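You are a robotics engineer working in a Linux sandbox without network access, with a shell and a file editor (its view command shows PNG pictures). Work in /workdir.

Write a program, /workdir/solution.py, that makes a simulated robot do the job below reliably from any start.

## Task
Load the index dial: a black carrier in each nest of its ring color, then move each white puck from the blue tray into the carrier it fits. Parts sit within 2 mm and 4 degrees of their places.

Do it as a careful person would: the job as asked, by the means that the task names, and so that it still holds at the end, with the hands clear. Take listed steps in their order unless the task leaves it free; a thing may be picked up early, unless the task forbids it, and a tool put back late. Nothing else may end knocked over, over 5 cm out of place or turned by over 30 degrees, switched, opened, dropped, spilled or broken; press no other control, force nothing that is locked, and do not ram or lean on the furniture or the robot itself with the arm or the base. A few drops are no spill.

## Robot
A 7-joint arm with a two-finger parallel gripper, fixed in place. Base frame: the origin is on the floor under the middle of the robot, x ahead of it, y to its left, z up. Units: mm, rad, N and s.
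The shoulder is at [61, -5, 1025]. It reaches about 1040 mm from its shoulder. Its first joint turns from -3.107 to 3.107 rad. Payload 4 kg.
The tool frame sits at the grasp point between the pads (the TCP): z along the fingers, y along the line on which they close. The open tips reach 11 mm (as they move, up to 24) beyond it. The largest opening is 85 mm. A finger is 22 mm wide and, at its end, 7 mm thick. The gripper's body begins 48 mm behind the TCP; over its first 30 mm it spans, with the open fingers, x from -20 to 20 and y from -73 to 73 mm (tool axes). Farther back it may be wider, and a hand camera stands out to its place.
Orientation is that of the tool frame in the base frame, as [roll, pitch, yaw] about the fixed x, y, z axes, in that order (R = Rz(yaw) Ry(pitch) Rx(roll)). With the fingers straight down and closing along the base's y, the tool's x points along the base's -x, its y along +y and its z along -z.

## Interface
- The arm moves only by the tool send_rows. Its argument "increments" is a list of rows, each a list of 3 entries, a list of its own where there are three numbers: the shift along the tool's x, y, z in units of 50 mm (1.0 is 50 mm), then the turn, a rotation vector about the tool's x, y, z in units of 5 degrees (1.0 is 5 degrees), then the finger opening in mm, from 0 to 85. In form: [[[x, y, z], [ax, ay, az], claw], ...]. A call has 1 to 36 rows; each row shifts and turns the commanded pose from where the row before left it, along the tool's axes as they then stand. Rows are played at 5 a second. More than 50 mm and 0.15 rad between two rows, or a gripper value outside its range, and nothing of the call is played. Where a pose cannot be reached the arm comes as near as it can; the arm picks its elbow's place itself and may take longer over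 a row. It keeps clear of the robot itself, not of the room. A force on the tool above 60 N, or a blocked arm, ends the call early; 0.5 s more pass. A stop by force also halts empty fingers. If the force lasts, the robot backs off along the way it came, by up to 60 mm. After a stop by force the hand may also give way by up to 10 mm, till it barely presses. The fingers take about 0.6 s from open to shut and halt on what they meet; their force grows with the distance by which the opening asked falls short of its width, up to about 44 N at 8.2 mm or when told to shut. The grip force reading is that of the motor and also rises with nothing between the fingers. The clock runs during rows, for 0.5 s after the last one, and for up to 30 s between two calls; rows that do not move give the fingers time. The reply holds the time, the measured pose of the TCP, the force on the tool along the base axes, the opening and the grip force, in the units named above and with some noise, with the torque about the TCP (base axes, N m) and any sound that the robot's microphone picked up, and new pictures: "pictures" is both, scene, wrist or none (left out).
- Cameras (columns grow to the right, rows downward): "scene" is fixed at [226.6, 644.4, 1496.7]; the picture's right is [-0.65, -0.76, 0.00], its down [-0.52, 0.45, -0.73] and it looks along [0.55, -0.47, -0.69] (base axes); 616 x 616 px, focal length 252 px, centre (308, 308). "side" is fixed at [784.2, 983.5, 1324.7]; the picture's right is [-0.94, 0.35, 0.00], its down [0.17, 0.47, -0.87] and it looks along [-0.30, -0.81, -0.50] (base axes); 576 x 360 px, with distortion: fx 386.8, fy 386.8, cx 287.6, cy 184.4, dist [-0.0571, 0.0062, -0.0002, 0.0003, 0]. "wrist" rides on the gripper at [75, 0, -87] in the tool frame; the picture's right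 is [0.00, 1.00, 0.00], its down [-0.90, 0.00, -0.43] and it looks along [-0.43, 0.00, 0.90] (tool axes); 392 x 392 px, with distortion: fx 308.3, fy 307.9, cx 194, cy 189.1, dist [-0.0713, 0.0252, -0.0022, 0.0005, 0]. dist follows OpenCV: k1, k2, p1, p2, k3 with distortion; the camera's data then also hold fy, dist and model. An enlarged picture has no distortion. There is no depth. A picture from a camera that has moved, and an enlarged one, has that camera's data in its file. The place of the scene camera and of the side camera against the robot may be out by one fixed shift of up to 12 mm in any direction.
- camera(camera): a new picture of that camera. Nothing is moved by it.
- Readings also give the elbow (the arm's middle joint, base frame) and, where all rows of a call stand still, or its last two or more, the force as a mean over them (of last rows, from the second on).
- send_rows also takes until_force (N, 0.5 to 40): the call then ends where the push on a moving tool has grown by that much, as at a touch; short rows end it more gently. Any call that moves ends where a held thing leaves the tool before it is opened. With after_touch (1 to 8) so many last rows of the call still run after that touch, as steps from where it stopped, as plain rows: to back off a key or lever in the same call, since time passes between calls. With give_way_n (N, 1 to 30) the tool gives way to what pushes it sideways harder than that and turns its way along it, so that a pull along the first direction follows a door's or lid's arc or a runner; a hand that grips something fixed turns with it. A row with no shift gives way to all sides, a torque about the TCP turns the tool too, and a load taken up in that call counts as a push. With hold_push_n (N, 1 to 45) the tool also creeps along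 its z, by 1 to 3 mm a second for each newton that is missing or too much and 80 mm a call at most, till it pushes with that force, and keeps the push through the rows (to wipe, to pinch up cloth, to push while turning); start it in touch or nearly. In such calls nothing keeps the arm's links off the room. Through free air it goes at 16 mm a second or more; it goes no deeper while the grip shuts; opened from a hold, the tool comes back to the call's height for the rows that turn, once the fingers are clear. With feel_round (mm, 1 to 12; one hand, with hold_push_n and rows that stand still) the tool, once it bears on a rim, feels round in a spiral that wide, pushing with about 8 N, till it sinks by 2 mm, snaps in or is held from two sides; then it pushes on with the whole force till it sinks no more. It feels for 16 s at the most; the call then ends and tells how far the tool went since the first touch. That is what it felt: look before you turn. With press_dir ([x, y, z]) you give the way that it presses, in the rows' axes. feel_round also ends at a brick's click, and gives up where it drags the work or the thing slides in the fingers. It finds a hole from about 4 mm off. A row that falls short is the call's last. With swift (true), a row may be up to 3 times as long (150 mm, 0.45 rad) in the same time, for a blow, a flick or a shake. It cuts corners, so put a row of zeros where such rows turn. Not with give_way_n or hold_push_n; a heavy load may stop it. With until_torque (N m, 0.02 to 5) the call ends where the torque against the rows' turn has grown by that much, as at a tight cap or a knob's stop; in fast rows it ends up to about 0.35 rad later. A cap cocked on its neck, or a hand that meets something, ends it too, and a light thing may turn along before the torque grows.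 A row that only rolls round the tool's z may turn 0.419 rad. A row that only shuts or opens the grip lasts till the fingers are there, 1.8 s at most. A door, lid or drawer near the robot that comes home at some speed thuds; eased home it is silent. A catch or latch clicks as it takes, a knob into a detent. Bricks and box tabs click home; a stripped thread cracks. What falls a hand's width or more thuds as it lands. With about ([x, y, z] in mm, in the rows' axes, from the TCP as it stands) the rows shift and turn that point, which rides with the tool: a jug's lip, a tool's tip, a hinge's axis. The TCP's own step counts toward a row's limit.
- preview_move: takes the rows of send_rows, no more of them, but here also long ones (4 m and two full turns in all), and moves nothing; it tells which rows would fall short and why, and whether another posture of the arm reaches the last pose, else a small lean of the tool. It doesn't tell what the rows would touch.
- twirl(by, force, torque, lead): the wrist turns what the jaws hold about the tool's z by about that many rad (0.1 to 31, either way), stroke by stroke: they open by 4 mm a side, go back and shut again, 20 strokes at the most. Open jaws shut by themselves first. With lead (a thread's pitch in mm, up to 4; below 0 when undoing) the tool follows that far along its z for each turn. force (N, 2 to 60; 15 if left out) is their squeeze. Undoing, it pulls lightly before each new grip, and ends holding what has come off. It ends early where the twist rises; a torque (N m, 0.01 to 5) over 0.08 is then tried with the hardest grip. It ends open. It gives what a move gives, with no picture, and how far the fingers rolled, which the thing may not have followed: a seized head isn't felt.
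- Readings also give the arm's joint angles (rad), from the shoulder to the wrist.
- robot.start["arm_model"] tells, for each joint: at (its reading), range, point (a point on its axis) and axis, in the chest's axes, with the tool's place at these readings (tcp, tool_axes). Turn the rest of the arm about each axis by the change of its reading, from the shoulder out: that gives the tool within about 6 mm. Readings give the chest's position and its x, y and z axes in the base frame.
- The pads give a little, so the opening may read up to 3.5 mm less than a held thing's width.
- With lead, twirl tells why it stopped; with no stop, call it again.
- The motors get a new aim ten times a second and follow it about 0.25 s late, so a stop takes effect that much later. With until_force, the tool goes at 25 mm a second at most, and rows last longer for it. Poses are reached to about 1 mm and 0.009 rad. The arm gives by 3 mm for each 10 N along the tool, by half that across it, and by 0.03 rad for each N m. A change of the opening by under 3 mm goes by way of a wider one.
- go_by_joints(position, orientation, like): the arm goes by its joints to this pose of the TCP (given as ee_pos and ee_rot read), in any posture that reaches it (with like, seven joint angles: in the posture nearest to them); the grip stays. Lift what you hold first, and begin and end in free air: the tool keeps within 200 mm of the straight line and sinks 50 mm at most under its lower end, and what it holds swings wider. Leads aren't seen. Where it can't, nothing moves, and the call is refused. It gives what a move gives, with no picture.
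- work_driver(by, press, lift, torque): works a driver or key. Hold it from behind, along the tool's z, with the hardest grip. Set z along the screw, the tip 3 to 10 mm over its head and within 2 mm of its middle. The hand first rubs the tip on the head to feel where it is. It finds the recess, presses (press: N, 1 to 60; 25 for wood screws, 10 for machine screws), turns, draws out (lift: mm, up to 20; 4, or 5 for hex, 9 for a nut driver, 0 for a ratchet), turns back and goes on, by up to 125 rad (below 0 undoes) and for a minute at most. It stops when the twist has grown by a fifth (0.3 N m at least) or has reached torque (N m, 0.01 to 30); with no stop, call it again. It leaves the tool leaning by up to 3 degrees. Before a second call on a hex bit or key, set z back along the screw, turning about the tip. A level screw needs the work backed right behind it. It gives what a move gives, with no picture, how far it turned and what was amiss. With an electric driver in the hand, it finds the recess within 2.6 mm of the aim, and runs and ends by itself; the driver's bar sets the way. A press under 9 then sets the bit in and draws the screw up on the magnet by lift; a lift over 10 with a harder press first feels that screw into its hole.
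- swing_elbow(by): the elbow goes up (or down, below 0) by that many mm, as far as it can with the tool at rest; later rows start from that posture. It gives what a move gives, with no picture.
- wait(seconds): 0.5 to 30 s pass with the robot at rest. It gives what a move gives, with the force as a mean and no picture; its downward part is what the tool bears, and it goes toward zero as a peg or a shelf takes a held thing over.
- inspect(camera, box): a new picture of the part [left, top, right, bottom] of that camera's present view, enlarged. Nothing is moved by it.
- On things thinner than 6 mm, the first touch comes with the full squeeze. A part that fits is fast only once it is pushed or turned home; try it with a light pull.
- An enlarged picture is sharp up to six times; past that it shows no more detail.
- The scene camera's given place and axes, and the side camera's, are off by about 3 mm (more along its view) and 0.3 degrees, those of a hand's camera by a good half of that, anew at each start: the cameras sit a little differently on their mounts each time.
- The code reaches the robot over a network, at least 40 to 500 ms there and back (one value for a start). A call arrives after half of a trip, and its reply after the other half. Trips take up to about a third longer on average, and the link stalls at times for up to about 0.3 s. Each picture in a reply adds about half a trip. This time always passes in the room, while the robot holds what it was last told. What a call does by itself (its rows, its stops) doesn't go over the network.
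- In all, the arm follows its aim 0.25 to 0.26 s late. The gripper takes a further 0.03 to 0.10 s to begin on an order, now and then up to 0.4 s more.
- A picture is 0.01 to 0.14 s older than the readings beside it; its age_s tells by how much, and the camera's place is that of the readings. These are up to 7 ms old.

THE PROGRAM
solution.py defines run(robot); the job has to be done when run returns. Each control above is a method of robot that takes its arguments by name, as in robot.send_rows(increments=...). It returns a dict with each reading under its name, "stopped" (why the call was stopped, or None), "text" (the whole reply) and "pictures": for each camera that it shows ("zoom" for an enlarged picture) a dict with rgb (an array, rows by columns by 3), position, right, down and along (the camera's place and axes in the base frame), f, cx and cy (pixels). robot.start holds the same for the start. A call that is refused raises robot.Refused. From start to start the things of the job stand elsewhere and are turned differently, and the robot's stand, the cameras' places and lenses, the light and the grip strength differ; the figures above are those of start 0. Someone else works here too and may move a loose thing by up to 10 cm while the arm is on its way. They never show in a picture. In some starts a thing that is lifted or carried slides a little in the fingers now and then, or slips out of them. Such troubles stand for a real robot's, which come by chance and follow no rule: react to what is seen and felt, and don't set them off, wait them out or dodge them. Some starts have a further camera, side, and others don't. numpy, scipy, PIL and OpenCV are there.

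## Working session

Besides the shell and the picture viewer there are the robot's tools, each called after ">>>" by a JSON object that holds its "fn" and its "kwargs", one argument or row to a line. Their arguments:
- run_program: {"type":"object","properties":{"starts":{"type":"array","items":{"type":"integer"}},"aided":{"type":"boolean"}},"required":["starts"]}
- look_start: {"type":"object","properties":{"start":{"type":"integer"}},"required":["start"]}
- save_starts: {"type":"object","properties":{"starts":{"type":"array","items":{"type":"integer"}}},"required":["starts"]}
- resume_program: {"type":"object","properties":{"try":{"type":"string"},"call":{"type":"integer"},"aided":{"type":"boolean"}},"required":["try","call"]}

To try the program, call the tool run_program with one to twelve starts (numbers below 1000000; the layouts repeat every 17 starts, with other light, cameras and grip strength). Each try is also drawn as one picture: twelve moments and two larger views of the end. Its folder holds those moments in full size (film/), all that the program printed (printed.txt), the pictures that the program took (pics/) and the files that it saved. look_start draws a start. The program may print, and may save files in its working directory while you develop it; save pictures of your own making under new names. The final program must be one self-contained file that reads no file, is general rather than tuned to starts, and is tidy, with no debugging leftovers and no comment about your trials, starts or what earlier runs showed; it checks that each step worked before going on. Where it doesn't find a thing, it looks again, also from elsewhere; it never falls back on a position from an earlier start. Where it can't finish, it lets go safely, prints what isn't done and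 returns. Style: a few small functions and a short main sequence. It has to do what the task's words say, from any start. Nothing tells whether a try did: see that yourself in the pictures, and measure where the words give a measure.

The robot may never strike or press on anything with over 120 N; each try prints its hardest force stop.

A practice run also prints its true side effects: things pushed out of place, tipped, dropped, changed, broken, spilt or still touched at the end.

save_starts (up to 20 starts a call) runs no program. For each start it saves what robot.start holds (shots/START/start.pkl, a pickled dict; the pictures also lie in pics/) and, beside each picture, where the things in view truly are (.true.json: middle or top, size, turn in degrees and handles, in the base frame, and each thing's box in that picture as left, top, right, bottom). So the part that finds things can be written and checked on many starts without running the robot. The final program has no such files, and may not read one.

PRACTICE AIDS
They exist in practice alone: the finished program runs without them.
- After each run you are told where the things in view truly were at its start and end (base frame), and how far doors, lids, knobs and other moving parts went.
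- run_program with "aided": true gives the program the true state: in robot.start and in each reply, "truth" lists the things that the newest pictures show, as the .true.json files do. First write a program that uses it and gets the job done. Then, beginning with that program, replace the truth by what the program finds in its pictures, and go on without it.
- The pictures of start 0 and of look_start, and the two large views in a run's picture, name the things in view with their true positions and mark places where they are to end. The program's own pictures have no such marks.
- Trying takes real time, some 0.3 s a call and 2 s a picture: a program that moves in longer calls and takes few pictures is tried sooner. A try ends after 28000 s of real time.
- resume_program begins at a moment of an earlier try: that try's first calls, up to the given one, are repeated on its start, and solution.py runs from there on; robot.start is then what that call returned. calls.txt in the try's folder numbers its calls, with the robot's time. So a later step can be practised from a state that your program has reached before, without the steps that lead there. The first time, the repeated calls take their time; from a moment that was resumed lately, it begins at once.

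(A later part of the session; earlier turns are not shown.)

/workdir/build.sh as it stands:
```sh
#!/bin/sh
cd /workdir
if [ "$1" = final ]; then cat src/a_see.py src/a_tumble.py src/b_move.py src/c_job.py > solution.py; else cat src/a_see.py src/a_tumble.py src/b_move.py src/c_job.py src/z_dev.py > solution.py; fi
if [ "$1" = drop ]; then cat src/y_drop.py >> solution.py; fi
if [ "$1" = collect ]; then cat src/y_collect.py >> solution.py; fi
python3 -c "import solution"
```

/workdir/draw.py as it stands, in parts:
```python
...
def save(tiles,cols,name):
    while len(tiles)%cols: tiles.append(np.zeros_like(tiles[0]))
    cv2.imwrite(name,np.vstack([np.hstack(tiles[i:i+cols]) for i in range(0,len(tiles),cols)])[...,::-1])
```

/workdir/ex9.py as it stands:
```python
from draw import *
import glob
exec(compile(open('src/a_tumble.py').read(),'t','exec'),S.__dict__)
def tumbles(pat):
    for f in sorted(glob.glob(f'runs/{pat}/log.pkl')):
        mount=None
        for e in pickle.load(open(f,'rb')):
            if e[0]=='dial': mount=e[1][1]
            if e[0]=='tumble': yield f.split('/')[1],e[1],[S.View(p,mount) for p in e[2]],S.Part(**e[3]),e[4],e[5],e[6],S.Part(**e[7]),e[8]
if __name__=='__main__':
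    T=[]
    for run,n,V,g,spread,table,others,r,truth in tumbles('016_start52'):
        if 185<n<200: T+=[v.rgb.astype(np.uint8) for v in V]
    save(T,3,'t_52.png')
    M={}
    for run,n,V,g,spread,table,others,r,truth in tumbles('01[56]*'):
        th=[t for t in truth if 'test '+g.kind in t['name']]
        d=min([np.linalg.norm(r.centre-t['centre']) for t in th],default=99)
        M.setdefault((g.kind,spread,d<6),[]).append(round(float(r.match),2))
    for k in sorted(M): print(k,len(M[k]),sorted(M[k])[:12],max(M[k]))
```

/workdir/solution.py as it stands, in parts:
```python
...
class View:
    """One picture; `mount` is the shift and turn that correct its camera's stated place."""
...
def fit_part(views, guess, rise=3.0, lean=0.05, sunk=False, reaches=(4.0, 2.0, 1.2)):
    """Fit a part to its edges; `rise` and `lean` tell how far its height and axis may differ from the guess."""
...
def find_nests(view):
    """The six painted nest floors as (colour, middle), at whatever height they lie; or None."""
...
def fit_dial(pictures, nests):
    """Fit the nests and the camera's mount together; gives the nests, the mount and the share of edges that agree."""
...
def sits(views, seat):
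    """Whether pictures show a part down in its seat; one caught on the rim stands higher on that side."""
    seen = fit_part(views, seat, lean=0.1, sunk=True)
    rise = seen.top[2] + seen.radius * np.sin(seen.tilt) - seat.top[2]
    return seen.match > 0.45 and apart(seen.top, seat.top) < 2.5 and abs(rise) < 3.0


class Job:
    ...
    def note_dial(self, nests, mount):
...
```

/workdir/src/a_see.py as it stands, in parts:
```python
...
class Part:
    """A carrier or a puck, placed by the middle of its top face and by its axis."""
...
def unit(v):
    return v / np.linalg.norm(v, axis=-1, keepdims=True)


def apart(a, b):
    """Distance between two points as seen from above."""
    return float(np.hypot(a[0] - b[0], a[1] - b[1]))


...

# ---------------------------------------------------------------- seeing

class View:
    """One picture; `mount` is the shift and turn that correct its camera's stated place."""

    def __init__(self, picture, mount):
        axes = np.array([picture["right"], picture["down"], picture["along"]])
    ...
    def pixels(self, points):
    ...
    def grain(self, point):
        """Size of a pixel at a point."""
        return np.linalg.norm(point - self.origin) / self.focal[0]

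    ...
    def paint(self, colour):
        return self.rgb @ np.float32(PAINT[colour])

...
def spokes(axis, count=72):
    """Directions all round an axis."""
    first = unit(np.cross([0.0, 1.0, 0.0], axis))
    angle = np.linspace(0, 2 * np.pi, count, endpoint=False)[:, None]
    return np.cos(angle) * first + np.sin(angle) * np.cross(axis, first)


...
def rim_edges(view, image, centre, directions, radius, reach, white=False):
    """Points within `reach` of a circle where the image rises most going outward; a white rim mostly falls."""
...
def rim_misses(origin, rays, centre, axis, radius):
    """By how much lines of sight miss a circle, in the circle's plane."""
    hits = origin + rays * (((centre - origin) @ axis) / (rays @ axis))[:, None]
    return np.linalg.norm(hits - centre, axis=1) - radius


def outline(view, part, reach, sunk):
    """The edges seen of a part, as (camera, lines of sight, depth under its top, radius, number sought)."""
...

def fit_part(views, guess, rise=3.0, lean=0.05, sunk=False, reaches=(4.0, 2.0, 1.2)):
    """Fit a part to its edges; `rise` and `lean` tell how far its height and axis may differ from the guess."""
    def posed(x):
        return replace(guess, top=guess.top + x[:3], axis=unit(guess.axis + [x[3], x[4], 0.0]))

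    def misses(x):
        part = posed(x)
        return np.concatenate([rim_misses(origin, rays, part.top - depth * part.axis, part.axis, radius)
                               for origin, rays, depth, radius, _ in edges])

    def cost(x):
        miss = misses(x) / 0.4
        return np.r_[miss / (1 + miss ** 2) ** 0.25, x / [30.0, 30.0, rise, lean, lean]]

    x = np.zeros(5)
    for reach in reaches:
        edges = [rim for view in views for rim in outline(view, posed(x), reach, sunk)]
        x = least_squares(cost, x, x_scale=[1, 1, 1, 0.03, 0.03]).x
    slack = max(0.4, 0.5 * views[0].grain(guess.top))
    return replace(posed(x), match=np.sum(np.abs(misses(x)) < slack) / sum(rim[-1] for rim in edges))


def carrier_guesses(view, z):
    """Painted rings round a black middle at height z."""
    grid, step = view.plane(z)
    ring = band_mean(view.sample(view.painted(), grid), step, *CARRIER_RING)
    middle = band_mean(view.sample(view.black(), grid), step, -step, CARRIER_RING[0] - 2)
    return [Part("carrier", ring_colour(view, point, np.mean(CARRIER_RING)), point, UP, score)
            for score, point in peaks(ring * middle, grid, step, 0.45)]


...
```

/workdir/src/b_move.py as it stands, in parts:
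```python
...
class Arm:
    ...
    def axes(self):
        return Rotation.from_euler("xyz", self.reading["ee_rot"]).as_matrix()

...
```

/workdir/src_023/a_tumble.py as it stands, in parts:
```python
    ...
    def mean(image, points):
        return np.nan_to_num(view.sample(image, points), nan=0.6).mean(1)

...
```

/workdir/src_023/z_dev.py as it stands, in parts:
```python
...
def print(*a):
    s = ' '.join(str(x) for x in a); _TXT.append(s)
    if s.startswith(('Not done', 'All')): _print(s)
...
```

View /workdir/my/rec_a.png

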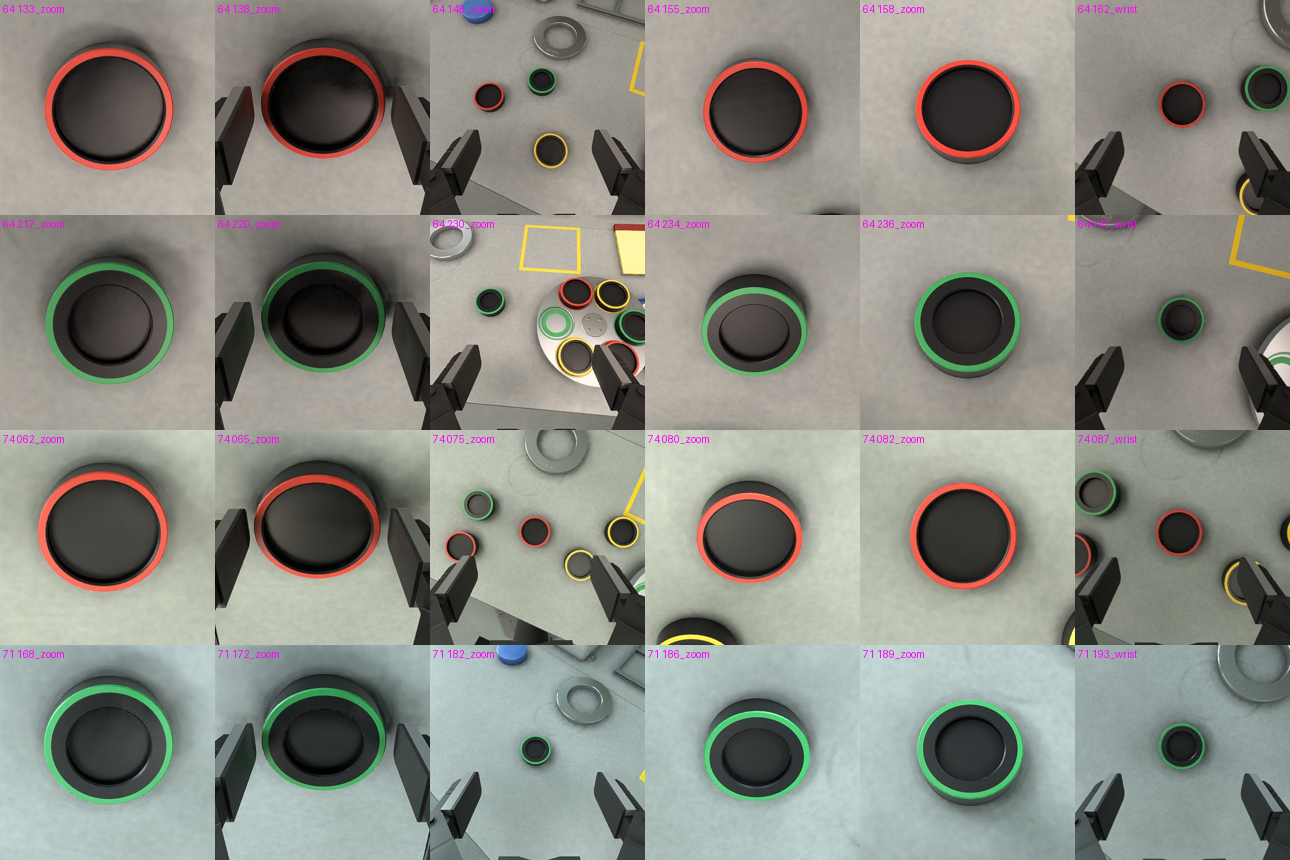

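View /workdir/my/rec_b.png

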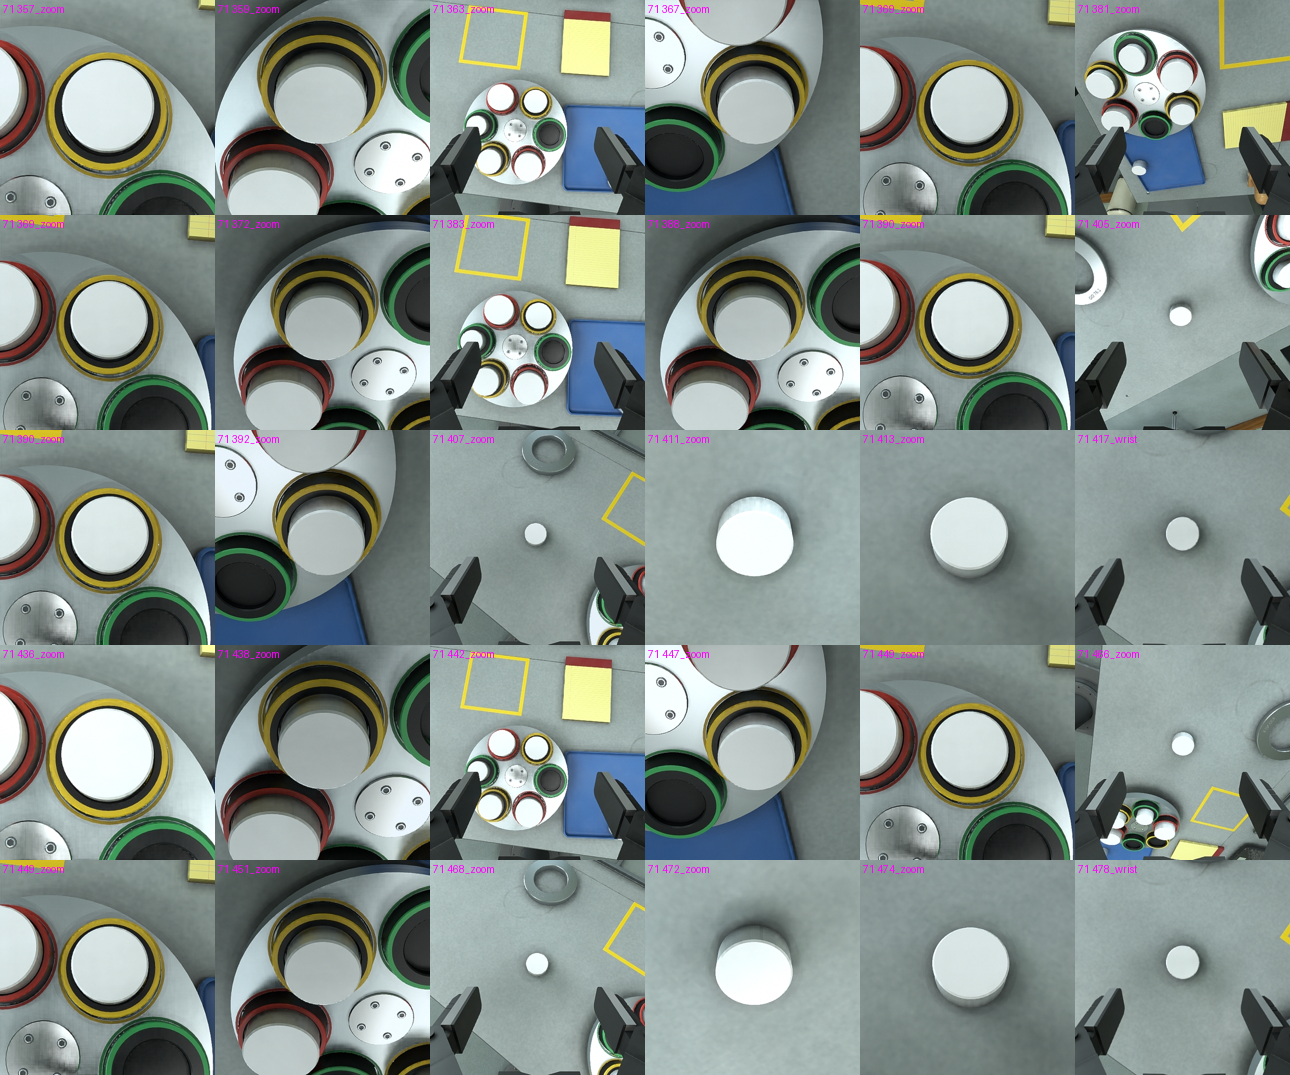

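```bash
cd /workdir && cat > ex12.py <<'E'
import glob,json,sys,numpy as np
from PIL import Image
import solution as S
np.set_printoptions(precision=2,suppress=True)
def load(f):
    j=json.load(open(f)); j={k:(np.array(v) if isinstance(v,list) else v) for k,v in j.items()}
    j['rgb']=np.array(Image.open(f[:-5]+'.png').convert('RGB')); j['name']=f.split('/')[-1][:-5]; return j
def setup(d):
    W=[load(f) for f in sorted(glob.glob(d+'/pics/*wrist.json'))[1:12]]
    for i,p in enumerate(W):
        n=S.find_nests(S.View(p,np.zeros(6)))
        if n: break
    nests,mount,m=S.fit_dial(W[i+1:i+5]+[p],n)
    job=S.Job.__new__(S.Job); job.seats={'carrier':[],'puck':[]}; job.note_dial(nests,mount)
    return job
if __name__=='__main__':
    d='runs/023_start71'; job=setup(d); print(job.dial,job.mount)
    Z=[load(f) for f in sorted(glob.glob(d+'/pics/*zoom.json'))]
    names=[int(z['name'][:3]) for z in Z]
    seat=job.seats['puck'][4]; print(seat)
    for last in (359,438,[n for n in names if n>490][3],[n for n in names if n>490][2]):
        i=names.index(last); V=[S.View(z,job.mount) for z in Z[i-2:i+1]]
        seen=S.fit_part(V,seat,lean=0.1,sunk=True)
        print(names[i-2:i+1],seen.top-seat.top,'tilt',np.degrees(seen.tilt).round(1),'m',round(seen.match,2),'rise',round(seen.top[2]+seen.radius*np.sin(seen.tilt)-seat.top[2],2),S.sits(V,seat))
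    print(names[-22:])
E
python3 ex12.py
```

```text
[503.44  97.61 828.62] [-0.82  3.01  0.19 -0.01 -0.   -0.  ]
Part(kind='puck', colour='yellow', top=array([560.5 ,  64.44, 860.62]), axis=array([0., 0., 1.]), match=0.0)
[355, 357, 359] [-0.26  1.1   0.27] tilt 4.7 m 0.44 rise 2.01 False
[434, 436, 438] [-1.84  1.18  0.47] tilt 4.8 m 0.44 rise 2.24 False
[501, 503, 507] [-0.35  1.12  0.75] tilt 4.9 m 0.41 rise 2.55 False
[499, 501, 503] [-0.03  1.26  0.37] tilt 5.2 m 0.46 rise 2.27 True
[468, 470, 472, 474, 476, 480, 486, 490, 499, 501, 503, 507, 510, 517, 522, 526, 533, 535, 537, 540, 542, 544]
```

```bash
cd /workdir && cat > ex13.py <<'E'
from ex12 import *
import cv2
d='runs/023_start71'; job=setup(d)
Z=[load(f) for f in sorted(glob.glob(d+'/pics/*zoom.json'))]
names=[int(z['name'][:3]) for z in Z]
seat=job.seats['puck'][4]
rows=[]
for last in (359,438):
    i=names.index(last); V=[S.View(z,job.mount) for z in Z[i-2:i+1]]
    seen=S.fit_part(V,seat,lean=0.1,sunk=True); row=[]
    for v in V:
        im=cv2.resize(v.picture['rgb'],None,fx=1.35,fy=1.35,interpolation=cv2.INTER_CUBIC)
        P=lambda p:tuple(int(x) for x in (v.pixels(p)+0.5)*1.35)
        for p in seen.top-seen.axis+seen.radius*S.spokes(seen.axis): cv2.circle(im,P(p),1,(0,0,255),-1)
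        out=[]
        for o,rays,dep,r,n in S.outline(v,seen,1.2,True):
            miss=S.rim_misses(o,rays,seen.top-dep*seen.axis,seen.axis,r); out.append((int((abs(miss)<0.4).sum()),len(rays),n))
            for p in o+rays: cv2.circle(im,P(p),1,(255,0,0),-1)
        print(v.picture['name'],out); row.append(im)
    rows.append(np.hstack(row))
Image.fromarray(np.vstack(rows)).save('my/fa.png')
E
python3 ex13.py
```

```text
355_zoom [(17, 34, 41), (7, 24, 31)]
357_zoom [(17, 69, 72)]
359_zoom [(40, 41, 41), (19, 29, 31)]
434_zoom [(17, 32, 41), (5, 21, 31)]
436_zoom [(31, 72, 72)]
438_zoom [(34, 40, 40), (13, 29, 32)]
```

View /workdir/my/fa.png

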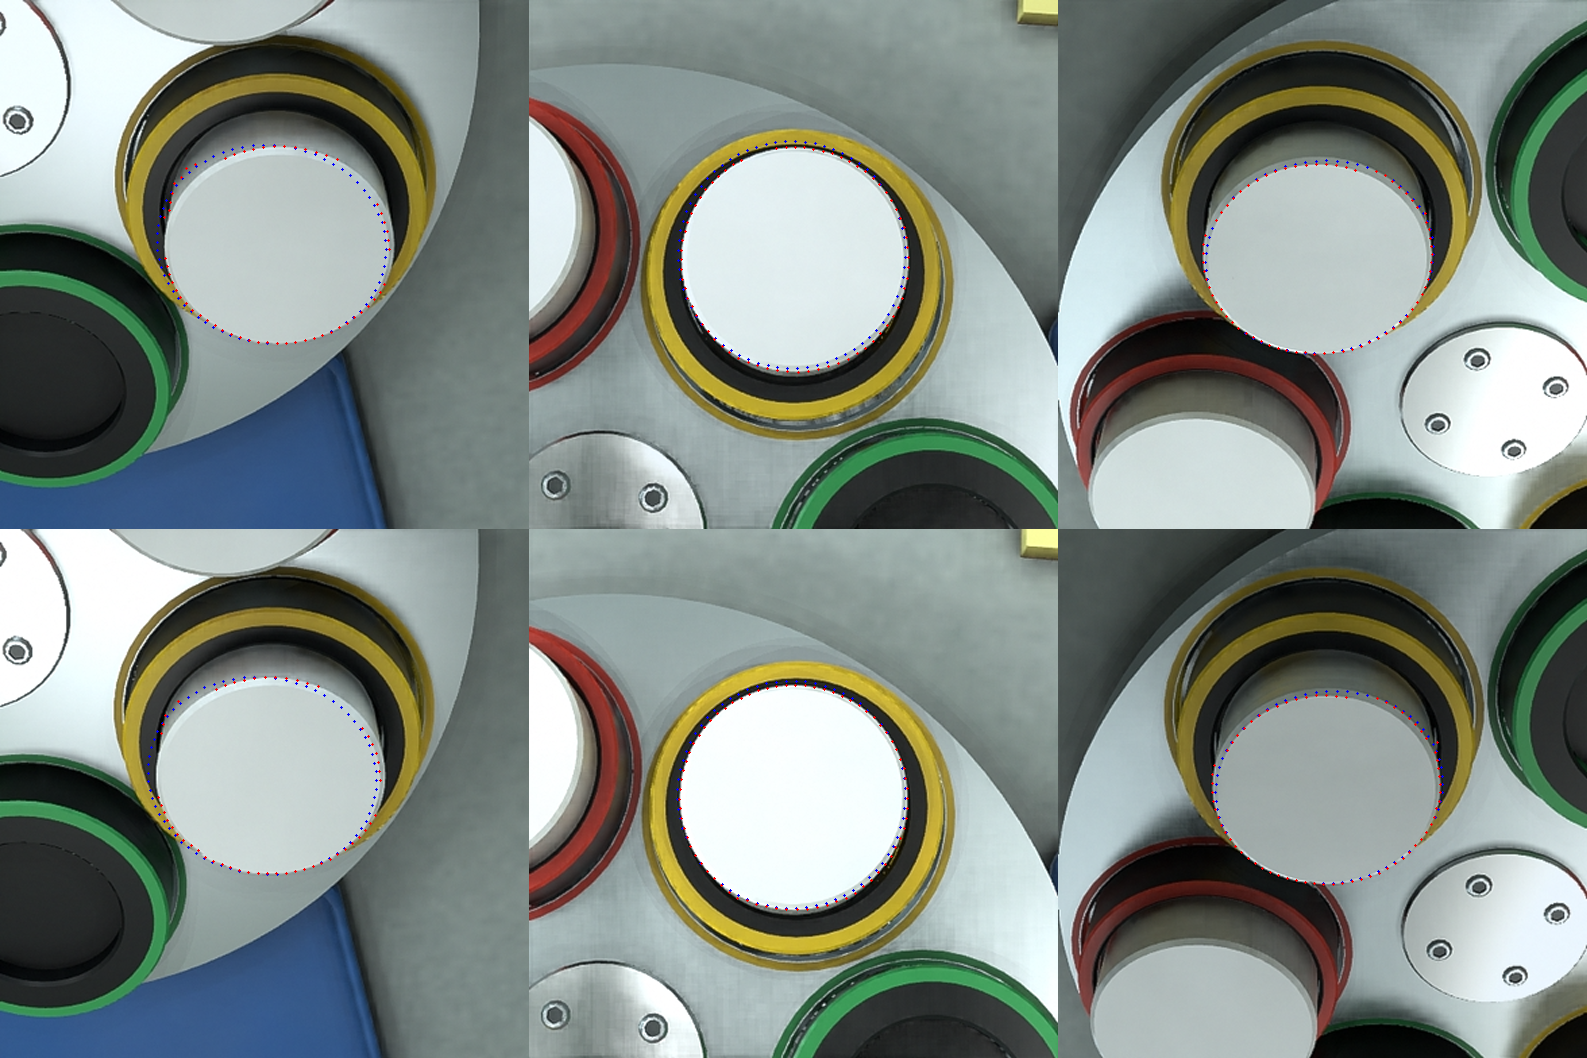

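```bash
cd /workdir && cat ex11.py | head -60; cat > ex14.py <<'E'
from ex12 import *
import pickle
from multiprocessing import Pool
def one(d):
    job=setup(d)
    Z=[load(f) for f in sorted(glob.glob(d+'/pics/*zoom.json'))]
    out=[]
    seats=job.seats['carrier']+job.seats['puck']
    def aim(z,s):
        v=S.View(z,np.zeros(6)); return np.linalg.norm(v.pixels(s.top)-196), np.linalg.norm(s.top-v.origin)
    i=0
    while i<len(Z)-2:
        hit=[s for s in seats if all(aim(z,s)[0]<12 and abs(aim(z,s)[1]-200)<5 for z in Z[i:i+3])]
        if hit: out.append((d,Z[i]['name'],Z[i:i+3],job.mount,hit[0].__dict__)); i+=3
        else: i+=1
    return d,job.dial,job.mount,out
if __name__=='__main__':
    A=[]
    for d,dial,mount,out in Pool(6).map(one,sorted(glob.glob('runs/023_*'))):
        r=[]
        for _,n,Z,m,s in out:
            seat=S.Part(**s); seen=S.fit_part([S.View(z,m) for z in Z],seat,lean=0.1,sunk=True)
            r.append((seen.match,np.degrees(seen.tilt),seen.top[2]+seen.radius*np.sin(seen.tilt)-seat.top[2],S.apart(seen.top,seat.top)))
        r=np.array(r); A+=out
        print(d[-7:],dial,mount[:3],mount[3:]*1000,len(r),'min m %.2f med %.2f maxtilt %.1f rise %.1f..%.1f off %.1f'%(r[:,0].min(),np.median(r[:,0]),r[:,1].max(),r[:,2].min(),r[:,2].max(),r[:,3].max()))
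    pickle.dump(A,open('my/sits023.pkl','wb'))
E
OMP_NUM_THREADS=1 python3 ex14.py
```

```text
from ex9 import *
from multiprocessing import Pool
src=open('src/a_tumble.py').read()
def variant(k):
    s=src
    if k>=1: s=s.replace("score = np.mean([pose_match(view, part, centres, axes, slack) for view in views], 0)","score = np.sqrt([pose_match(view, part, centres, axes, slack) for view in views]).mean(0) ** 2")
    if k>=2:
        s=s.replace("        body = np.maximum(view.black(), paint)\n","        bright = view.rgb.max(-1)\n        dark = ramp(-bright / np.percentile(bright, 70), %s) * (1 - view.painted())\n        body = np.maximum(dark, paint)\n"%{2:'-0.8, -0.55',3:'-0.85, -0.65'}[k]).replace("0.9 * mean(view.black(),","0.9 * mean(dark,")
    return s
D=[d for d in tumbles('01[56]*') if d[3].kind=='carrier' and (d[4]==15 or d[7].tilt>0.3 or d[7].match<0.5)]
for d in [d for f in sorted(glob.glob('runs/011*/tumbled.pkl')) for d in pickle.load(open(f,'rb'))]:
    if d['kind']=='carrier':
        c=np.array(d['true']['centre']); others=[np.array(o['centre']) for o in d['truth'] if 'test carrier' in o['name'] and o['centre']!=list(c)]+[d['dial']-2*S.UP]
        D.append(('011',0,[S.View(p,d['mount']) for p in d['wide']],S.Part('carrier',d['colour'],d['near'],S.UP),150,d['dial'][2]-32,others,None,[d['true']]))
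def job(a):
    k,i=a; run,n,V,g,spread,table,others,r,truth=D[i]
    exec(variant(k),S.__dict__); b=S.fit_tumbled(V,g,spread,table,others)
    t=min([t for t in truth if 'test '+g.kind in t['name']],key=lambda t:np.linalg.norm(b.centre-t['centre']))
    return spread,np.linalg.norm(b.centre-t['centre']),abs(np.degrees(b.tilt)-t['tilt']),b.match,t['tilt']
if __name__=='__main__':
    np.set_printoptions(precision=2); print(len(D))
    for k in map(int,sys.argv[1:]):
        with Pool(2) as P: R=np.array(P.map(job,[(k,i) for i in range(len(D))]))
        for sp in (150,15):
            r=R[R[:,0]==sp]; ok=(r[:,1]<7)&(r[:,2]<20)
            print(k,sp,'ok',ok.sum(),'err',np.percentile(r[ok,1],[50,100]),'tilt',np.percentile(r[ok,2],[50,100]),'m',np.sort(r[ok,3])[:4],'bad',r[~ok][:,1:].round(2).tolist())
start64 [653.32 -52.17 827.12] [ 0.5  -1.67 -0.4 ] [-0.73  1.29 -0.36] 12 min m 0.66 med 0.94 maxtilt 0.9 rise -0.1..0.5 off 1.4
start65 [453.61 -51.57 828.02] [ 0.27  2.54 -1.07] [-4.28 -1.75 -2.56] 12 min m 0.58 med 0.80 maxtilt 2.9 rise 0.1..1.7 off 1.6
start66 [603.68  -2.35 827.18] [ 1.   -0.28 -0.58] [ 0.43 -3.12 -4.19] 12 min m 0.70 med 0.80 maxtilt 0.6 rise 0.2..0.6 off 1.6
start67 [604.47  -1.64 826.92] [-0.47  0.77 -1.24] [-1.36 -1.38 -0.28] 12 min m 0.77 med 0.92 maxtilt 0.5 rise 0.0..0.8 off 1.9
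start68 [554.    98.29 826.89] [ 0.57 -1.29  1.39] [-0.37 -4.07  0.16] 12 min m 0.73 med 0.84 maxtilt 0.9 rise 0.1..0.8 off 1.4
start69 [ 553.94 -102.27  827.73] [1.63 1.25 0.39] [-4.38  2.08 -8.13] 12 min m 0.45 med 0.60 maxtilt 8.7 rise 0.3..2.4 off 1.6
start70 [ 653.66 -102.76  827.19] [1.26 0.21 5.15] [-2.73  2.7   0.84] 12 min m 0.70 med 0.82 maxtilt 0.9 rise 0.1..0.5 off 1.3
start71 [503.44  97.61 828.62] [-0.82  3.01  0.19] [-7.63 -2.33 -0.27] 14 min m 0.44 med 0.55 maxtilt 5.2 rise 0.2..2.3 off 2.2
start73 [603.91 -52.65 826.99] [-1.47 -0.87 -1.36] [ 2.86 -2.21 -1.33] 12 min m 0.82 med 0.95 maxtilt 0.6 rise 0.1..0.5 off 1.7
start74 [ 454.13 -102.36  827.12] [2.33 1.87 2.05] [-0.19 -0.17 -1.66] 12 min m 0.72 med 0.84 maxtilt 0.6 rise 0.5..1.2 off 1.2
start75 [653.7  -53.09 827.14] [ 2.23 -0.   -0.52] [ 1.59  1.84 -0.18] 12 min m 0.62 med 0.75 maxtilt 0.6 rise 0.3..0.7 off 1.6
start89 [654.09 -51.64 827.4 ] [-0.96  1.75  1.45] [0.26 0.43 0.81] 12 min m 0.78 med 0.82 maxtilt 0.5 rise -0.4..0.3 off 1.3
```

```bash
cd /workdir && cat > ex15.py <<'E'
from ex12 import *
import pickle
from scipy.optimize import least_squares
from dataclasses import replace
A=pickle.load(open('my/sits023.pkl','rb'))
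for s in (71,69,65,73):
    d=f'runs/023_start{s}'
    W=[load(f) for f in sorted(glob.glob(d+'/pics/*wrist.json'))[1:12]]
    for i,p in enumerate(W):
        n=S.find_nests(S.View(p,np.zeros(6)))
        if n: break
    P=W[i+1:i+5]+[p]
    nests,mount,m=S.fit_dial(P,n)
    print(s,'match',round(m,2),mount[:3],mount[3:]*1000,'ages',[q['age_s'] for q in P],'f',P[0]['f'],P[0]['fy'],P[0]['dist'])
    for k in range(5):
        n2,m2,mm=S.fit_dial(P[:k]+P[k+1:],n); print('   without',k,round(mm,2),np.mean([q for _,q in n2],0),m2[:3],m2[3:]*1000)
    # mount from the carriers' close-ups
    T=[a for a in A if a[0]==d and a[4]['kind']=='carrier']
    E=[]
    for j,(_,nm,Z,mo,st) in enumerate(T):
        for z in Z:
            v=S.View(z,mount); f=S.fit_part([v],S.Part(**st),rise=0.01,lean=0.001)
            E.append((j,z,S.outline(v,f,1.2,True)[0][1]@v.axes.T))
    def res(x):
        out=[]
        for j,z,sight in E:
            a=np.array([z['right'],z['down'],z['along']]); o=z['position']+x[:3]@a; ax=S.Rotation.from_rotvec(x[3:6]).as_matrix()@a
            out.append(S.rim_misses(o,sight@ax,np.r_[x[7+2*j:9+2*j],x[6]],S.UP,25.7))
        return np.concatenate(out)
    x0=np.r_[mount,T[0][4]['top'][2],np.concatenate([t[4]['top'][:2] for t in T])]
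    x=least_squares(lambda x:np.r_[res(x)/0.3,x[:3]/3,x[3:6]/0.005],x0,x_scale='jac',loss='soft_l1').x
    print('   close-ups',x[:3],x[3:6]*1000,'z',round(x[6]-18,2),x[7:].reshape(-1,2).mean(0),'rms',res(x0).std().round(2),res(x).std().round(2))
E
OMP_NUM_THREADS=1 python3 ex15.py
```

```text
71 match 0.99 [-0.82  3.01  0.19] [-7.63 -2.33 -0.27] ages [0.087, 0.087, 0.091, 0.094, 0.095] f 308.3 307.9 [-0.07  0.03 -0.    0.    0.  ]
   without 0 1.0 [503.35  97.56 826.73] [-0.94  0.7   2.1 ] [-0.97 -2.71  0.23]
   without 1 1.0 [503.4   97.95 828.6 ] [-0.94  3.47  0.28] [-8.91 -1.64  1.13]
   without 2 1.0 [503.33  97.59 830.18] [-0.87  3.87 -1.41] [-9.95 -2.56 -2.01]
   without 3 1.0 [503.64  97.32 828.57] [-0.48  3.37  0.23] [-8.92 -2.37 -0.92]
   without 4 1.0 [503.45  97.62 828.73] [-1.44  1.49  0.23] [-1.64 -4.81  6.69]
   close-ups [0.22 0.97 1.74] [-2.83  4.29 -9.94] z 827.07 [503.4  97.5] rms 0.77 0.11
69 match 1.0 [1.63 1.25 0.39] [-4.38  2.08 -8.13] ages [0.031, 0.023, 0.042, 0.051, 0.031] f 308.3 307.9 [-0.07  0.03 -0.    0.    0.  ]
   without 0 1.0 [ 553.96 -102.27  828.02] [1.63 1.61 0.09] [-5.44  2.02 -6.11]
   without 1 1.0 [ 553.94 -102.35  827.76] [1.63 1.17 0.37] [-4.25  1.79 -6.55]
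   without 2 1.0 [ 553.97 -102.28  827.5 ] [1.53 1.22 0.59] [-4.44  1.66 -4.31]
   without 3 1.0 [ 553.92 -102.19  827.78] [1.5  1.23 0.38] [-4.29  1.86 -7.62]
   without 4 1.0 [ 553.94 -102.27  827.73] [1.57 1.18 0.37] [-4.13  1.85 -7.95]
   close-ups [1.73 0.08 0.5 ] [ -1.78   4.34 -10.11] z 827.04 [ 554.17 -102.15] rms 0.53 0.11
65 match 1.0 [ 0.27  2.54 -1.07] [-4.28 -1.75 -2.56] ages [0.022, 0.047, 0.034, 0.035, 0.023] f 308.3 307.9 [-0.07  0.03 -0.    0.    0.  ]
   without 0 1.0 [453.58 -51.57 827.61] [ 0.23  2.04 -0.64] [-2.85 -1.88 -2.52]
   without 1 1.0 [453.55 -51.47 828.15] [ 0.24  2.82 -1.23] [-4.78 -1.67 -2.96]
   without 2 1.0 [453.61 -51.59 828.15] [ 0.4   2.8  -1.29] [-5.12 -1.2  -1.5 ]
   without 3 1.0 [453.73 -51.63 828.09] [ 0.32  2.54 -1.12] [-4.52 -1.88 -3.42]
   without 4 1.0 [453.62 -51.57 828.19] [ 0.42  2.01 -1.17] [-2.06 -1.17 -3.22]
   close-ups [ 1.12  1.   -0.25] [  0.03   4.06 -13.06] z 827.14 [453.8  -51.56] rms 0.55 0.11
73 match 0.99 [-1.47 -0.87 -1.36] [ 2.86 -2.21 -1.33] ages [0.08, 0.081, 0.107, 0.096, 0.103] f 308.3 307.9 [-0.07  0.03 -0.    0.    0.  ]
   without 0 0.98 [603.94 -52.67 827.83] [-1.61 -0.65 -2.18] [ 2.98 -2.71  0.7 ]
   without 1 0.98 [603.89 -52.78 827.07] [-1.37 -1.02 -1.45] [ 3.26 -2.24 -1.56]
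   without 2 0.98 [603.95 -52.64 826.76] [-1.4  -0.62 -1.08] [ 1.81 -2.   -1.97]
   without 3 0.98 [603.83 -52.53 827.08] [-1.63 -0.86 -1.46] [ 2.97 -2.25 -1.31]
   without 4 1.0 [603.91 -52.66 826.98] [-1.75 -0.9  -1.38] [ 2.96 -3.29  3.29]
   close-ups [-1.24 -0.72 -1.54] [ 1.03 -0.11 -3.93] z 826.91 [603.86 -52.9 ] rms 0.56 0.07
```

```bash
cd /workdir && cat > ex16.py <<'E'
from ex12 import *
import pickle
from scipy.optimize import least_squares
A=pickle.load(open('my/sits023.pkl','rb'))
for s in (71,69,65,73,67):
    d=f'runs/023_start{s}'
    W=[load(f) for f in sorted(glob.glob(d+'/pics/*wrist.json'))[1:12]]
    for i,p in enumerate(W):
        n=S.find_nests(S.View(p,np.zeros(6)))
        if n: break
    P=W[i+1:i+5]+[p]
    nests,mount,m=S.fit_dial(P,n)
    mid=np.mean([q for _,q in nests],0); rel=np.array([q-mid for _,q in nests])
    T=[a for a in A if a[0]==d and a[4]['kind']=='carrier']
    E=[];N=[]
    for j,(_,nm,Z,mo,st) in enumerate(T):
        for z in Z:
            v=S.View(z,mount); f=S.fit_part([v],S.Part(**st),rise=0.01,lean=0.001)
            E.append((j,z,S.outline(v,f,1.2,True)[0][1]@v.axes.T))
    for k,q in enumerate(P):
        v=S.View(q,mount)
        for j,(c,ce) in enumerate(nests):
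            N.append((k,j,q,(S.rim_edges(v,v.paint(c),ce,S.spokes(S.UP),18.1,1.5)-v.origin)@v.axes.T))
    def cam(z,x):
        a=np.array([z['right'],z['down'],z['along']]); return z['position']+x[:3]@a, S.Rotation.from_rotvec(x[3:6]).as_matrix()@a
    def res(x):
        return np.concatenate([S.rim_misses(cam(z,x)[0],sight@cam(z,x)[1],np.r_[x[11+2*j:13+2*j],x[8]+18],S.UP,25.7) for j,z,sight in E])
    def resn(x,only=None,sh=np.zeros(3)):
        R=S.Rotation.from_rotvec([0,0,x[9]]).as_matrix()
        return np.concatenate([S.rim_misses(cam(z,x)[0],sight@cam(z,x)[1],x[6:9]+R@rel[j]+sh,S.UP,x[10]) for k,j,z,sight in N if only in (None,k)])
    x0=np.r_[mount,mid,0,18.1,np.concatenate([t[4]['top'][:2] for t in T])]
    x=least_squares(lambda x:np.r_[res(x)/0.1,resn(x)/0.6,x[:3]/3,x[3:6]/0.005],x0,x_scale='jac',loss='soft_l1').x
    print(s,x[:3],x[3:6]*1000,x[6:9],'r',x[10].round(2),'rms',res(x).std().round(2),resn(x).std().round(2))
    for k,q in enumerate(P):
        sh=least_squares(lambda u:resn(x,k,u),np.zeros(3),loss='soft_l1',f_scale=0.3).x
        a=np.array([q['right'],q['down'],q['along']])
        print('   ',k,q['name'],'along',q['along'],'dist',np.linalg.norm(q['position']-mid).round(),'shift in cam',a@sh,'rms',resn(x,k,sh).std().round(2))
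E
OMP_NUM_THREADS=1 python3 ex16.py
```

```text
71 [-1.5   0.61  1.75] [-0.98 -4.24 -2.17] [503.58  97.74 827.11] r 18.08 rms 0.12 0.29
    0 012_wrist along [ 0.01  0.   -1.  ] dist 253.0 shift in cam [-0.21 -0.69 -0.19] rms 0.09
    1 014_wrist along [-0.06 -0.24 -0.97] dist 251.0 shift in cam [-0.36  0.05  0.28] rms 0.08
    2 017_wrist along [-0.42 -0.1  -0.9 ] dist 252.0 shift in cam [ 0.   -0.03 -0.08] rms 0.1
    3 019_wrist along [-0.15  0.19 -0.97] dist 252.0 shift in cam [ 0.14 -0.15  0.04] rms 0.09
    4 009_wrist along [ 0.07  0.02 -1.  ] dist 365.0 shift in cam [ 0.06  0.16 -0.22] rms 0.11
69 [ 0.82 -0.13  0.61] [-0.7  -0.24 -5.13] [ 554.15 -102.18  827.06] r 18.24 rms 0.11 0.25
    0 009_wrist along [ 0.1  -0.02 -0.99] dist 251.0 shift in cam [-0.05 -0.27 -0.22] rms 0.12
    1 012_wrist along [-0.15 -0.19 -0.97] dist 251.0 shift in cam [-0.32 -0.11 -0.53] rms 0.12
    2 014_wrist along [-0.42  0.08 -0.9 ] dist 251.0 shift in cam [-0.11  0.08 -0.58] rms 0.12
    3 017_wrist along [-0.07  0.24 -0.97] dist 251.0 shift in cam [-0.03 -0.31 -0.43] rms 0.13
    4 007_wrist along [ 0.07 -0.01 -1.  ] dist 367.0 shift in cam [ 0.13  0.14 -0.15] rms 0.13
65 [-0.64  0.95 -0.22] [ 0.29 -4.67 -5.15] [453.71 -51.48 827.17] r 18.16 rms 0.11 0.18
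    0 012_wrist along [-0.14  0.02 -0.99] dist 253.0 shift in cam [-0.06 -0.27 -0.04] rms 0.11
    1 015_wrist along [-0.14 -0.2  -0.97] dist 251.0 shift in cam [-0.15 -0.   -0.15] rms 0.11
    2 018_wrist along [-0.43  0.05 -0.9 ] dist 251.0 shift in cam [-0.11  0.05 -0.21] rms 0.1
    3 020_wrist along [-0.08  0.23 -0.97] dist 250.0 shift in cam [ 0.06 -0.23  0.12] rms 0.12
    4 010_wrist along [ 0.07 -0.02 -1.  ] dist 372.0 shift in cam [ 0.02  0.08 -0.15] rms 0.11
73 [-1.77 -1.22 -1.44] [ 3.51 -2.73 -1.2 ] [604.05 -52.56 826.91] r 18.11 rms 0.08 0.16
    0 010_wrist along [ 0.25 -0.02 -0.97] dist 245.0 shift in cam [-0.11 -0.04 -0.14] rms 0.1
    1 012_wrist along [-0.13 -0.21 -0.97] dist 249.0 shift in cam [-0.21 -0.08 -0.23] rms 0.09
    2 015_wrist along [-0.43  0.04 -0.9 ] dist 249.0 shift in cam [0.05 0.06 0.13] rms 0.1
    3 017_wrist along [-0.08  0.22 -0.97] dist 249.0 shift in cam [-0.06 -0.24 -0.21] rms 0.1
    4 007_wrist along [ 0.07  0.02 -1.  ] dist 408.0 shift in cam [-0.19  0.04 -0.53] rms 0.11
67 [-0.81  0.41 -1.53] [-0.17 -2.29  1.23] [604.54  -1.56 827.17] r 18.08 rms 0.15 0.16
    0 009_wrist along [ 0.25 -0.   -0.97] dist 250.0 shift in cam [-0.09  0.05  0.02] rms 0.1
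    1 012_wrist along [-0.11 -0.21 -0.97] dist 249.0 shift in cam [-0.15  0.02  0.02] rms 0.09
    2 014_wrist along [-0.43  0.   -0.9 ] dist 250.0 shift in cam [ 0.01 -0.15 -0.02] rms 0.09
    3 017_wrist along [-0.11  0.22 -0.97] dist 248.0 shift in cam [ 0.01 -0.12 -0.25] rms 0.09
    4 007_wrist along [ 0.08  0.02 -1.  ] dist 391.0 shift in cam [-0.14  0.07 -0.48] rms 0.21
```

```bash
cd /workdir && cat ex10.py | head -40; cat src/y_collect.py | head -30; ls runs/014_start33
```

```text
from ex9 import *
for run,n,V,g,spread,table,others,r,truth in tumbles('016_start52'):
    if n==192:
        g2=S.replace(g,top=np.array([515,203,833.]))
        b=S.fit_tumbled(V,g2,10,table,others); print(b.centre,b.axis,b.match)
        for sl in (7,5,4,3,2.2,1.6,1.0):
            print(sl,[round(float(S.pose_match(v,g,b.centre[None],b.axis[None],sl)[0]),2) for v in V],[round(float(S.pose_match(v,g,r.centre[None],r.axis[None],sl)[0]),2) for v in V])
        T=[]
        for v in V:
            T.append(tile(v,S.replace(b,top=b.centre),size=300))
        for f in ('black','painted'):
            for v in V:
                import copy; w=copy.copy(v); w.rgb=np.dstack([getattr(v,f)()*255]*3); T.append(tile(w,S.replace(b,top=b.centre),size=300))
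        save(T,3,'t_52b.png')


# ---- development: set parts down off-centre first, and record views of good and bad seats
_REC = []
_rng = np.random.default_rng()
_missed = set()
def _record(job, seat):
    P = []
    for yaw, lean in ((job.seat_yaw(seat) - bearing(seat.top), 0.0), (0.0, 0.8), (1.3, 0.1), (1.3, -0.1), (0.0, -0.1), (-1.3, -0.1), (-1.3, 0.1)):
        job.face(seat.top, 200, yaw, lean); P.append(job.close_up(seat.top).picture)
    th = [t for t in _SPY.truth if 'test ' + seat.kind in t['name']]
    t = min(th, key=lambda t: apart(t['centre'], seat.top))
    _REC.append(dict(pictures=P, mount=job.mount, seat=seat.__dict__, true=t))
    print('REC', seat.kind, seat.colour, np.array(t['centre']) - seat.centre, t['tilt'])
    _pk.dump(_REC, open('seats.pkl', 'wb'))
_place = Job.place
def _place2(self, held, seat):
    if id(seat) not in _missed and (seat.kind == 'puck' or _rng.random() < 0.35):
        _missed.add(id(seat))
        off = replace(seat, top=seat.top + _rng.uniform(2.5, 5.5) * heading(np.float64(_rng.uniform(0, 6.28))))
        if not self.carry(held, off): self.arm.put_down(); return False
        self.lower(self.measure_held(held), off); self.arm.release(); _record(self, seat)
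        return True
    r = _place(self, held, seat)
    if r and seat.kind == 'puck': _record(self, seat)
    return r
Job.place = _place2
calls.txt
dev.txt
film
film.png
log.pkl
pics
printed.txt
seats.pkl
solution.py
```

```bash
cd /workdir && cp solution.py my/solution_023.py && python3 - <<'E'
s=open('src/a_see.py').read()
i=s.index('def fit_part('); j=s.index('def carrier_guesses')
new='''def fit_part(views, guess, rise=3.0, lean=0.05, sunk=False):
    """Fit a part to its edges; `rise` and `lean` tell how far its height and axis may differ from the guess."""
    def posed(x, shift=0.0):
        return replace(guess, top=guess.top + x[:3] + shift, axis=unit(guess.axis + [x[3], x[4], 0.0]))

    def as_seen(x):
        return [posed(x, shift) for shift in x[5:].reshape(-1, 3)]

    def misses(x):
        return np.concatenate([rim_misses(origin, rays, part.top - depth * part.axis, part.axis, radius)
                               for part, rims in zip(as_seen(x), edges) for origin, rays, depth, radius, _ in rims])

    def cost(x):
        miss = misses(x) / 0.4
        return np.r_[miss / (1 + miss ** 2) ** 0.25, x[:5] / [30.0, 30.0, rise, lean, lean], x[5:] / VIEW_ERROR]

    x = np.zeros(5 + 3 * len(views))
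    for reach in (4.0, 2.0, 1.2):
        edges = [outline(view, part, reach, sunk) for view, part in zip(views, as_seen(x))]
        x = least_squares(cost, x, x_scale="jac").x
    slack = max(0.4, 0.5 * views[0].grain(guess.top))
    return replace(posed(x), match=np.sum(np.abs(misses(x)) < slack) / sum(rim[-1] for rims in edges for rim in rims))


'''
s=s[:i]+new+s[j:]
s=s.replace('''# ---------------------------------------------------------------- seeing

''','''# ---------------------------------------------------------------- seeing

VIEW_ERROR = 0.5  # by which one picture's place may be out against another's


''')
open('src/a_see.py','w').write(s)
E
grep -n "reaches" src/*.py | head; ./build.sh final; cat > ex17.py <<'E'
import sys,glob,pickle,time,numpy as np
sys.path.insert(0,'my')
import solution as S, solution_023 as O
from multiprocessing import Pool
np.set_printoptions(precision=2,suppress=True,linewidth=200)
D=[('good',Z,m,s) for _,n,Z,m,s in pickle.load(open('my/sits023.pkl','rb'))]
for f in sorted(glob.glob('runs/014*/seats.pkl')):
    for r in pickle.load(open(f,'rb')):
        z=r['true']['centre'][2]; good=r['true']['tilt']<2 and z in (836,849)
        D.append(('good' if good else 'caught',[r['pictures'][k] for k in (3,1,5)],r['mount'],r['seat']))
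def one(a):
    M=(O,S)[a[0]]; _,Z,m,s=D[a[1]]; seat=M.Part(**s); t=time.process_time()
    seen=M.fit_part([M.View(z,m) for z in Z],seat,lean=0.1,sunk=True)
    return seen.match,np.degrees(seen.tilt),seen.top[2]+seen.radius*np.sin(seen.tilt)-seat.top[2],M.apart(seen.top,seat.top),time.process_time()-t
if __name__=='__main__':
    g=np.array([d[0]=='good' for d in D]); print(g.sum(),(~g).sum())
    for k in (0,1):
        R=np.array(Pool(4).map(one,[(k,i) for i in range(len(D))]))
        print('old new'.split()[k],'time',R[:,4].mean().round(2))
        print(' good match',np.sort(R[g,0])[:5],'tilt',np.sort(R[g,1])[-5:],'rise',np.sort(R[g,2])[[0,-4,-3,-2,-1]],'off',np.sort(R[g,3])[-4:])
        print(' caught rise',np.sort(R[~g,2])[:6],'match',np.sort(R[~g,0])[:5])
E
OMP_NUM_THREADS=1 python3 ex17.py
```

```text
177 17
old time 0.06
 good match [0.44 0.44 0.45 0.46 0.51] tilt [2.92 4.74 4.83 5.2  8.7 ] rise [-0.36  2.01  2.24  2.27  2.38] off [1.92 1.92 1.99 2.19]
 caught rise [5.09 5.2  5.25 5.35 5.38 5.68] match [0.66 0.71 0.72 0.75 0.75]
new time 0.1
 good match [0.62 0.75 0.75 0.75 0.75] tilt [2.89 3.03 3.08 4.5  5.76] rise [-0.5   1.29  1.42  2.85  3.59] off [1.73 1.82 1.93 2.3 ]
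 caught rise [4.22 4.43 4.89 5.11 5.3  5.38] match [0.77 0.79 0.81 0.81 0.83]
```

```bash
cd /workdir && cat > ex18.py <<'E'
from ex17 import *
import cv2
from PIL import Image
R=np.array(Pool(4).map(one,[(1,i) for i in range(len(D))])); R0=np.array(Pool(4).map(one,[(0,i) for i in range(len(D))]))
g=np.array([d[0]=='good' for d in D])
bad=[i for i in np.argsort(-R[:,1]) if g[i]][:8]
for i in bad: print(i,D[i][3]['kind'],D[i][3]['colour'],R[i,:4],R0[i,:4])
print('caught');
for i in np.where(~g)[0]: print(i,D[i][3]['kind'],D[i][3]['colour'],R[i,:4],R0[i,:4])
rows=[]
for i in bad[:3]:
    _,Z,m,s=D[i]; V=[S.View(z,m) for z in Z]; row=[]
    for v in V:
        seen=S.fit_part([v],S.Part(**s),lean=0.1,sunk=True)
        im=cv2.resize(v.picture['rgb'],None,fx=2,fy=2,interpolation=cv2.INTER_CUBIC)
        P=lambda p:tuple(int(x) for x in (v.pixels(p)+0.5)*2)
        for o,rays,dep,r,n in S.outline(v,seen,1.2,True):
            for p in o+rays: cv2.circle(im,P(p),1,(255,0,0),-1)
        row.append(im[172:612,172:612])
    rows.append(np.hstack(row))
Image.fromarray(np.vstack(rows)).save('my/fa.png')
E
OMP_NUM_THREADS=1 python3 ex18.py
```

```text
68 puck red [0.62 5.76 3.59 0.85] [0.45 8.7  2.38 0.24]
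92 puck red [0.8  4.5  2.85 0.86] [0.51 0.89 1.06 1.64]
121 puck green [0.88 3.08 1.29 0.34] [0.87 0.59 0.91 0.68]
167 puck green [0.88 3.03 1.05 0.54] [0.84 0.58 0.41 0.42]
71 puck green [0.87 2.89 1.08 1.21] [0.56 1.63 1.   1.13]
117 puck red [0.86 2.88 1.22 0.72] [0.76 0.04 0.51 1.08]
19 puck red [0.8  2.82 1.29 0.38] [0.58 2.92 1.7  0.62]
183 puck yellow [0.85 2.73 0.87 1.47] [0.71 0.53 0.39 1.13]
caught
146 carrier red [1.   5.59 5.38 1.59] [0.8  5.78 6.07 1.58]
153 puck yellow [ 0.81 12.42  7.33  2.5 ] [ 0.75 10.07  7.23  2.87]
155 puck green [0.88 8.4  4.89 0.55] [0.9  8.22 5.25 0.56]
157 carrier red [1.   6.06 5.69 2.67] [0.81 6.14 5.91 2.7 ]
158 carrier red [1.   6.7  6.32 3.18] [0.92 6.79 6.49 3.21]
161 puck red [ 0.77 11.1   9.02  2.03] [0.72 8.74 6.77 2.81]
165 puck yellow [ 0.83 10.55  6.32  0.51] [0.84 8.13 5.69 0.96]
168 carrier green [1.   5.94 5.8  2.63] [0.94 5.98 5.68 2.7 ]
169 carrier yellow [1.   5.75 5.77 2.33] [0.8  5.62 5.95 2.23]
170 carrier red [1.   5.38 5.3  1.35] [0.99 5.42 5.38 1.33]
171 carrier green [1.   6.36 6.47 3.16] [0.83 6.62 6.86 3.16]
176 puck red [0.83 7.19 4.43 1.18] [0.66 6.36 5.09 1.43]
178 puck green [0.91 8.66 5.11 0.7 ] [0.88 8.6  5.2  0.68]
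180 carrier green [1.   5.71 5.45 2.23] [0.71 5.73 5.84 2.31]
181 carrier yellow [1.   7.04 6.94 3.49] [0.77 6.84 7.03 3.43]
189 puck red [0.79 5.92 4.22 1.24] [0.75 6.26 5.35 1.15]
193 puck red [0.81 8.34 5.54 0.48] [0.78 9.14 6.86 0.64]
```

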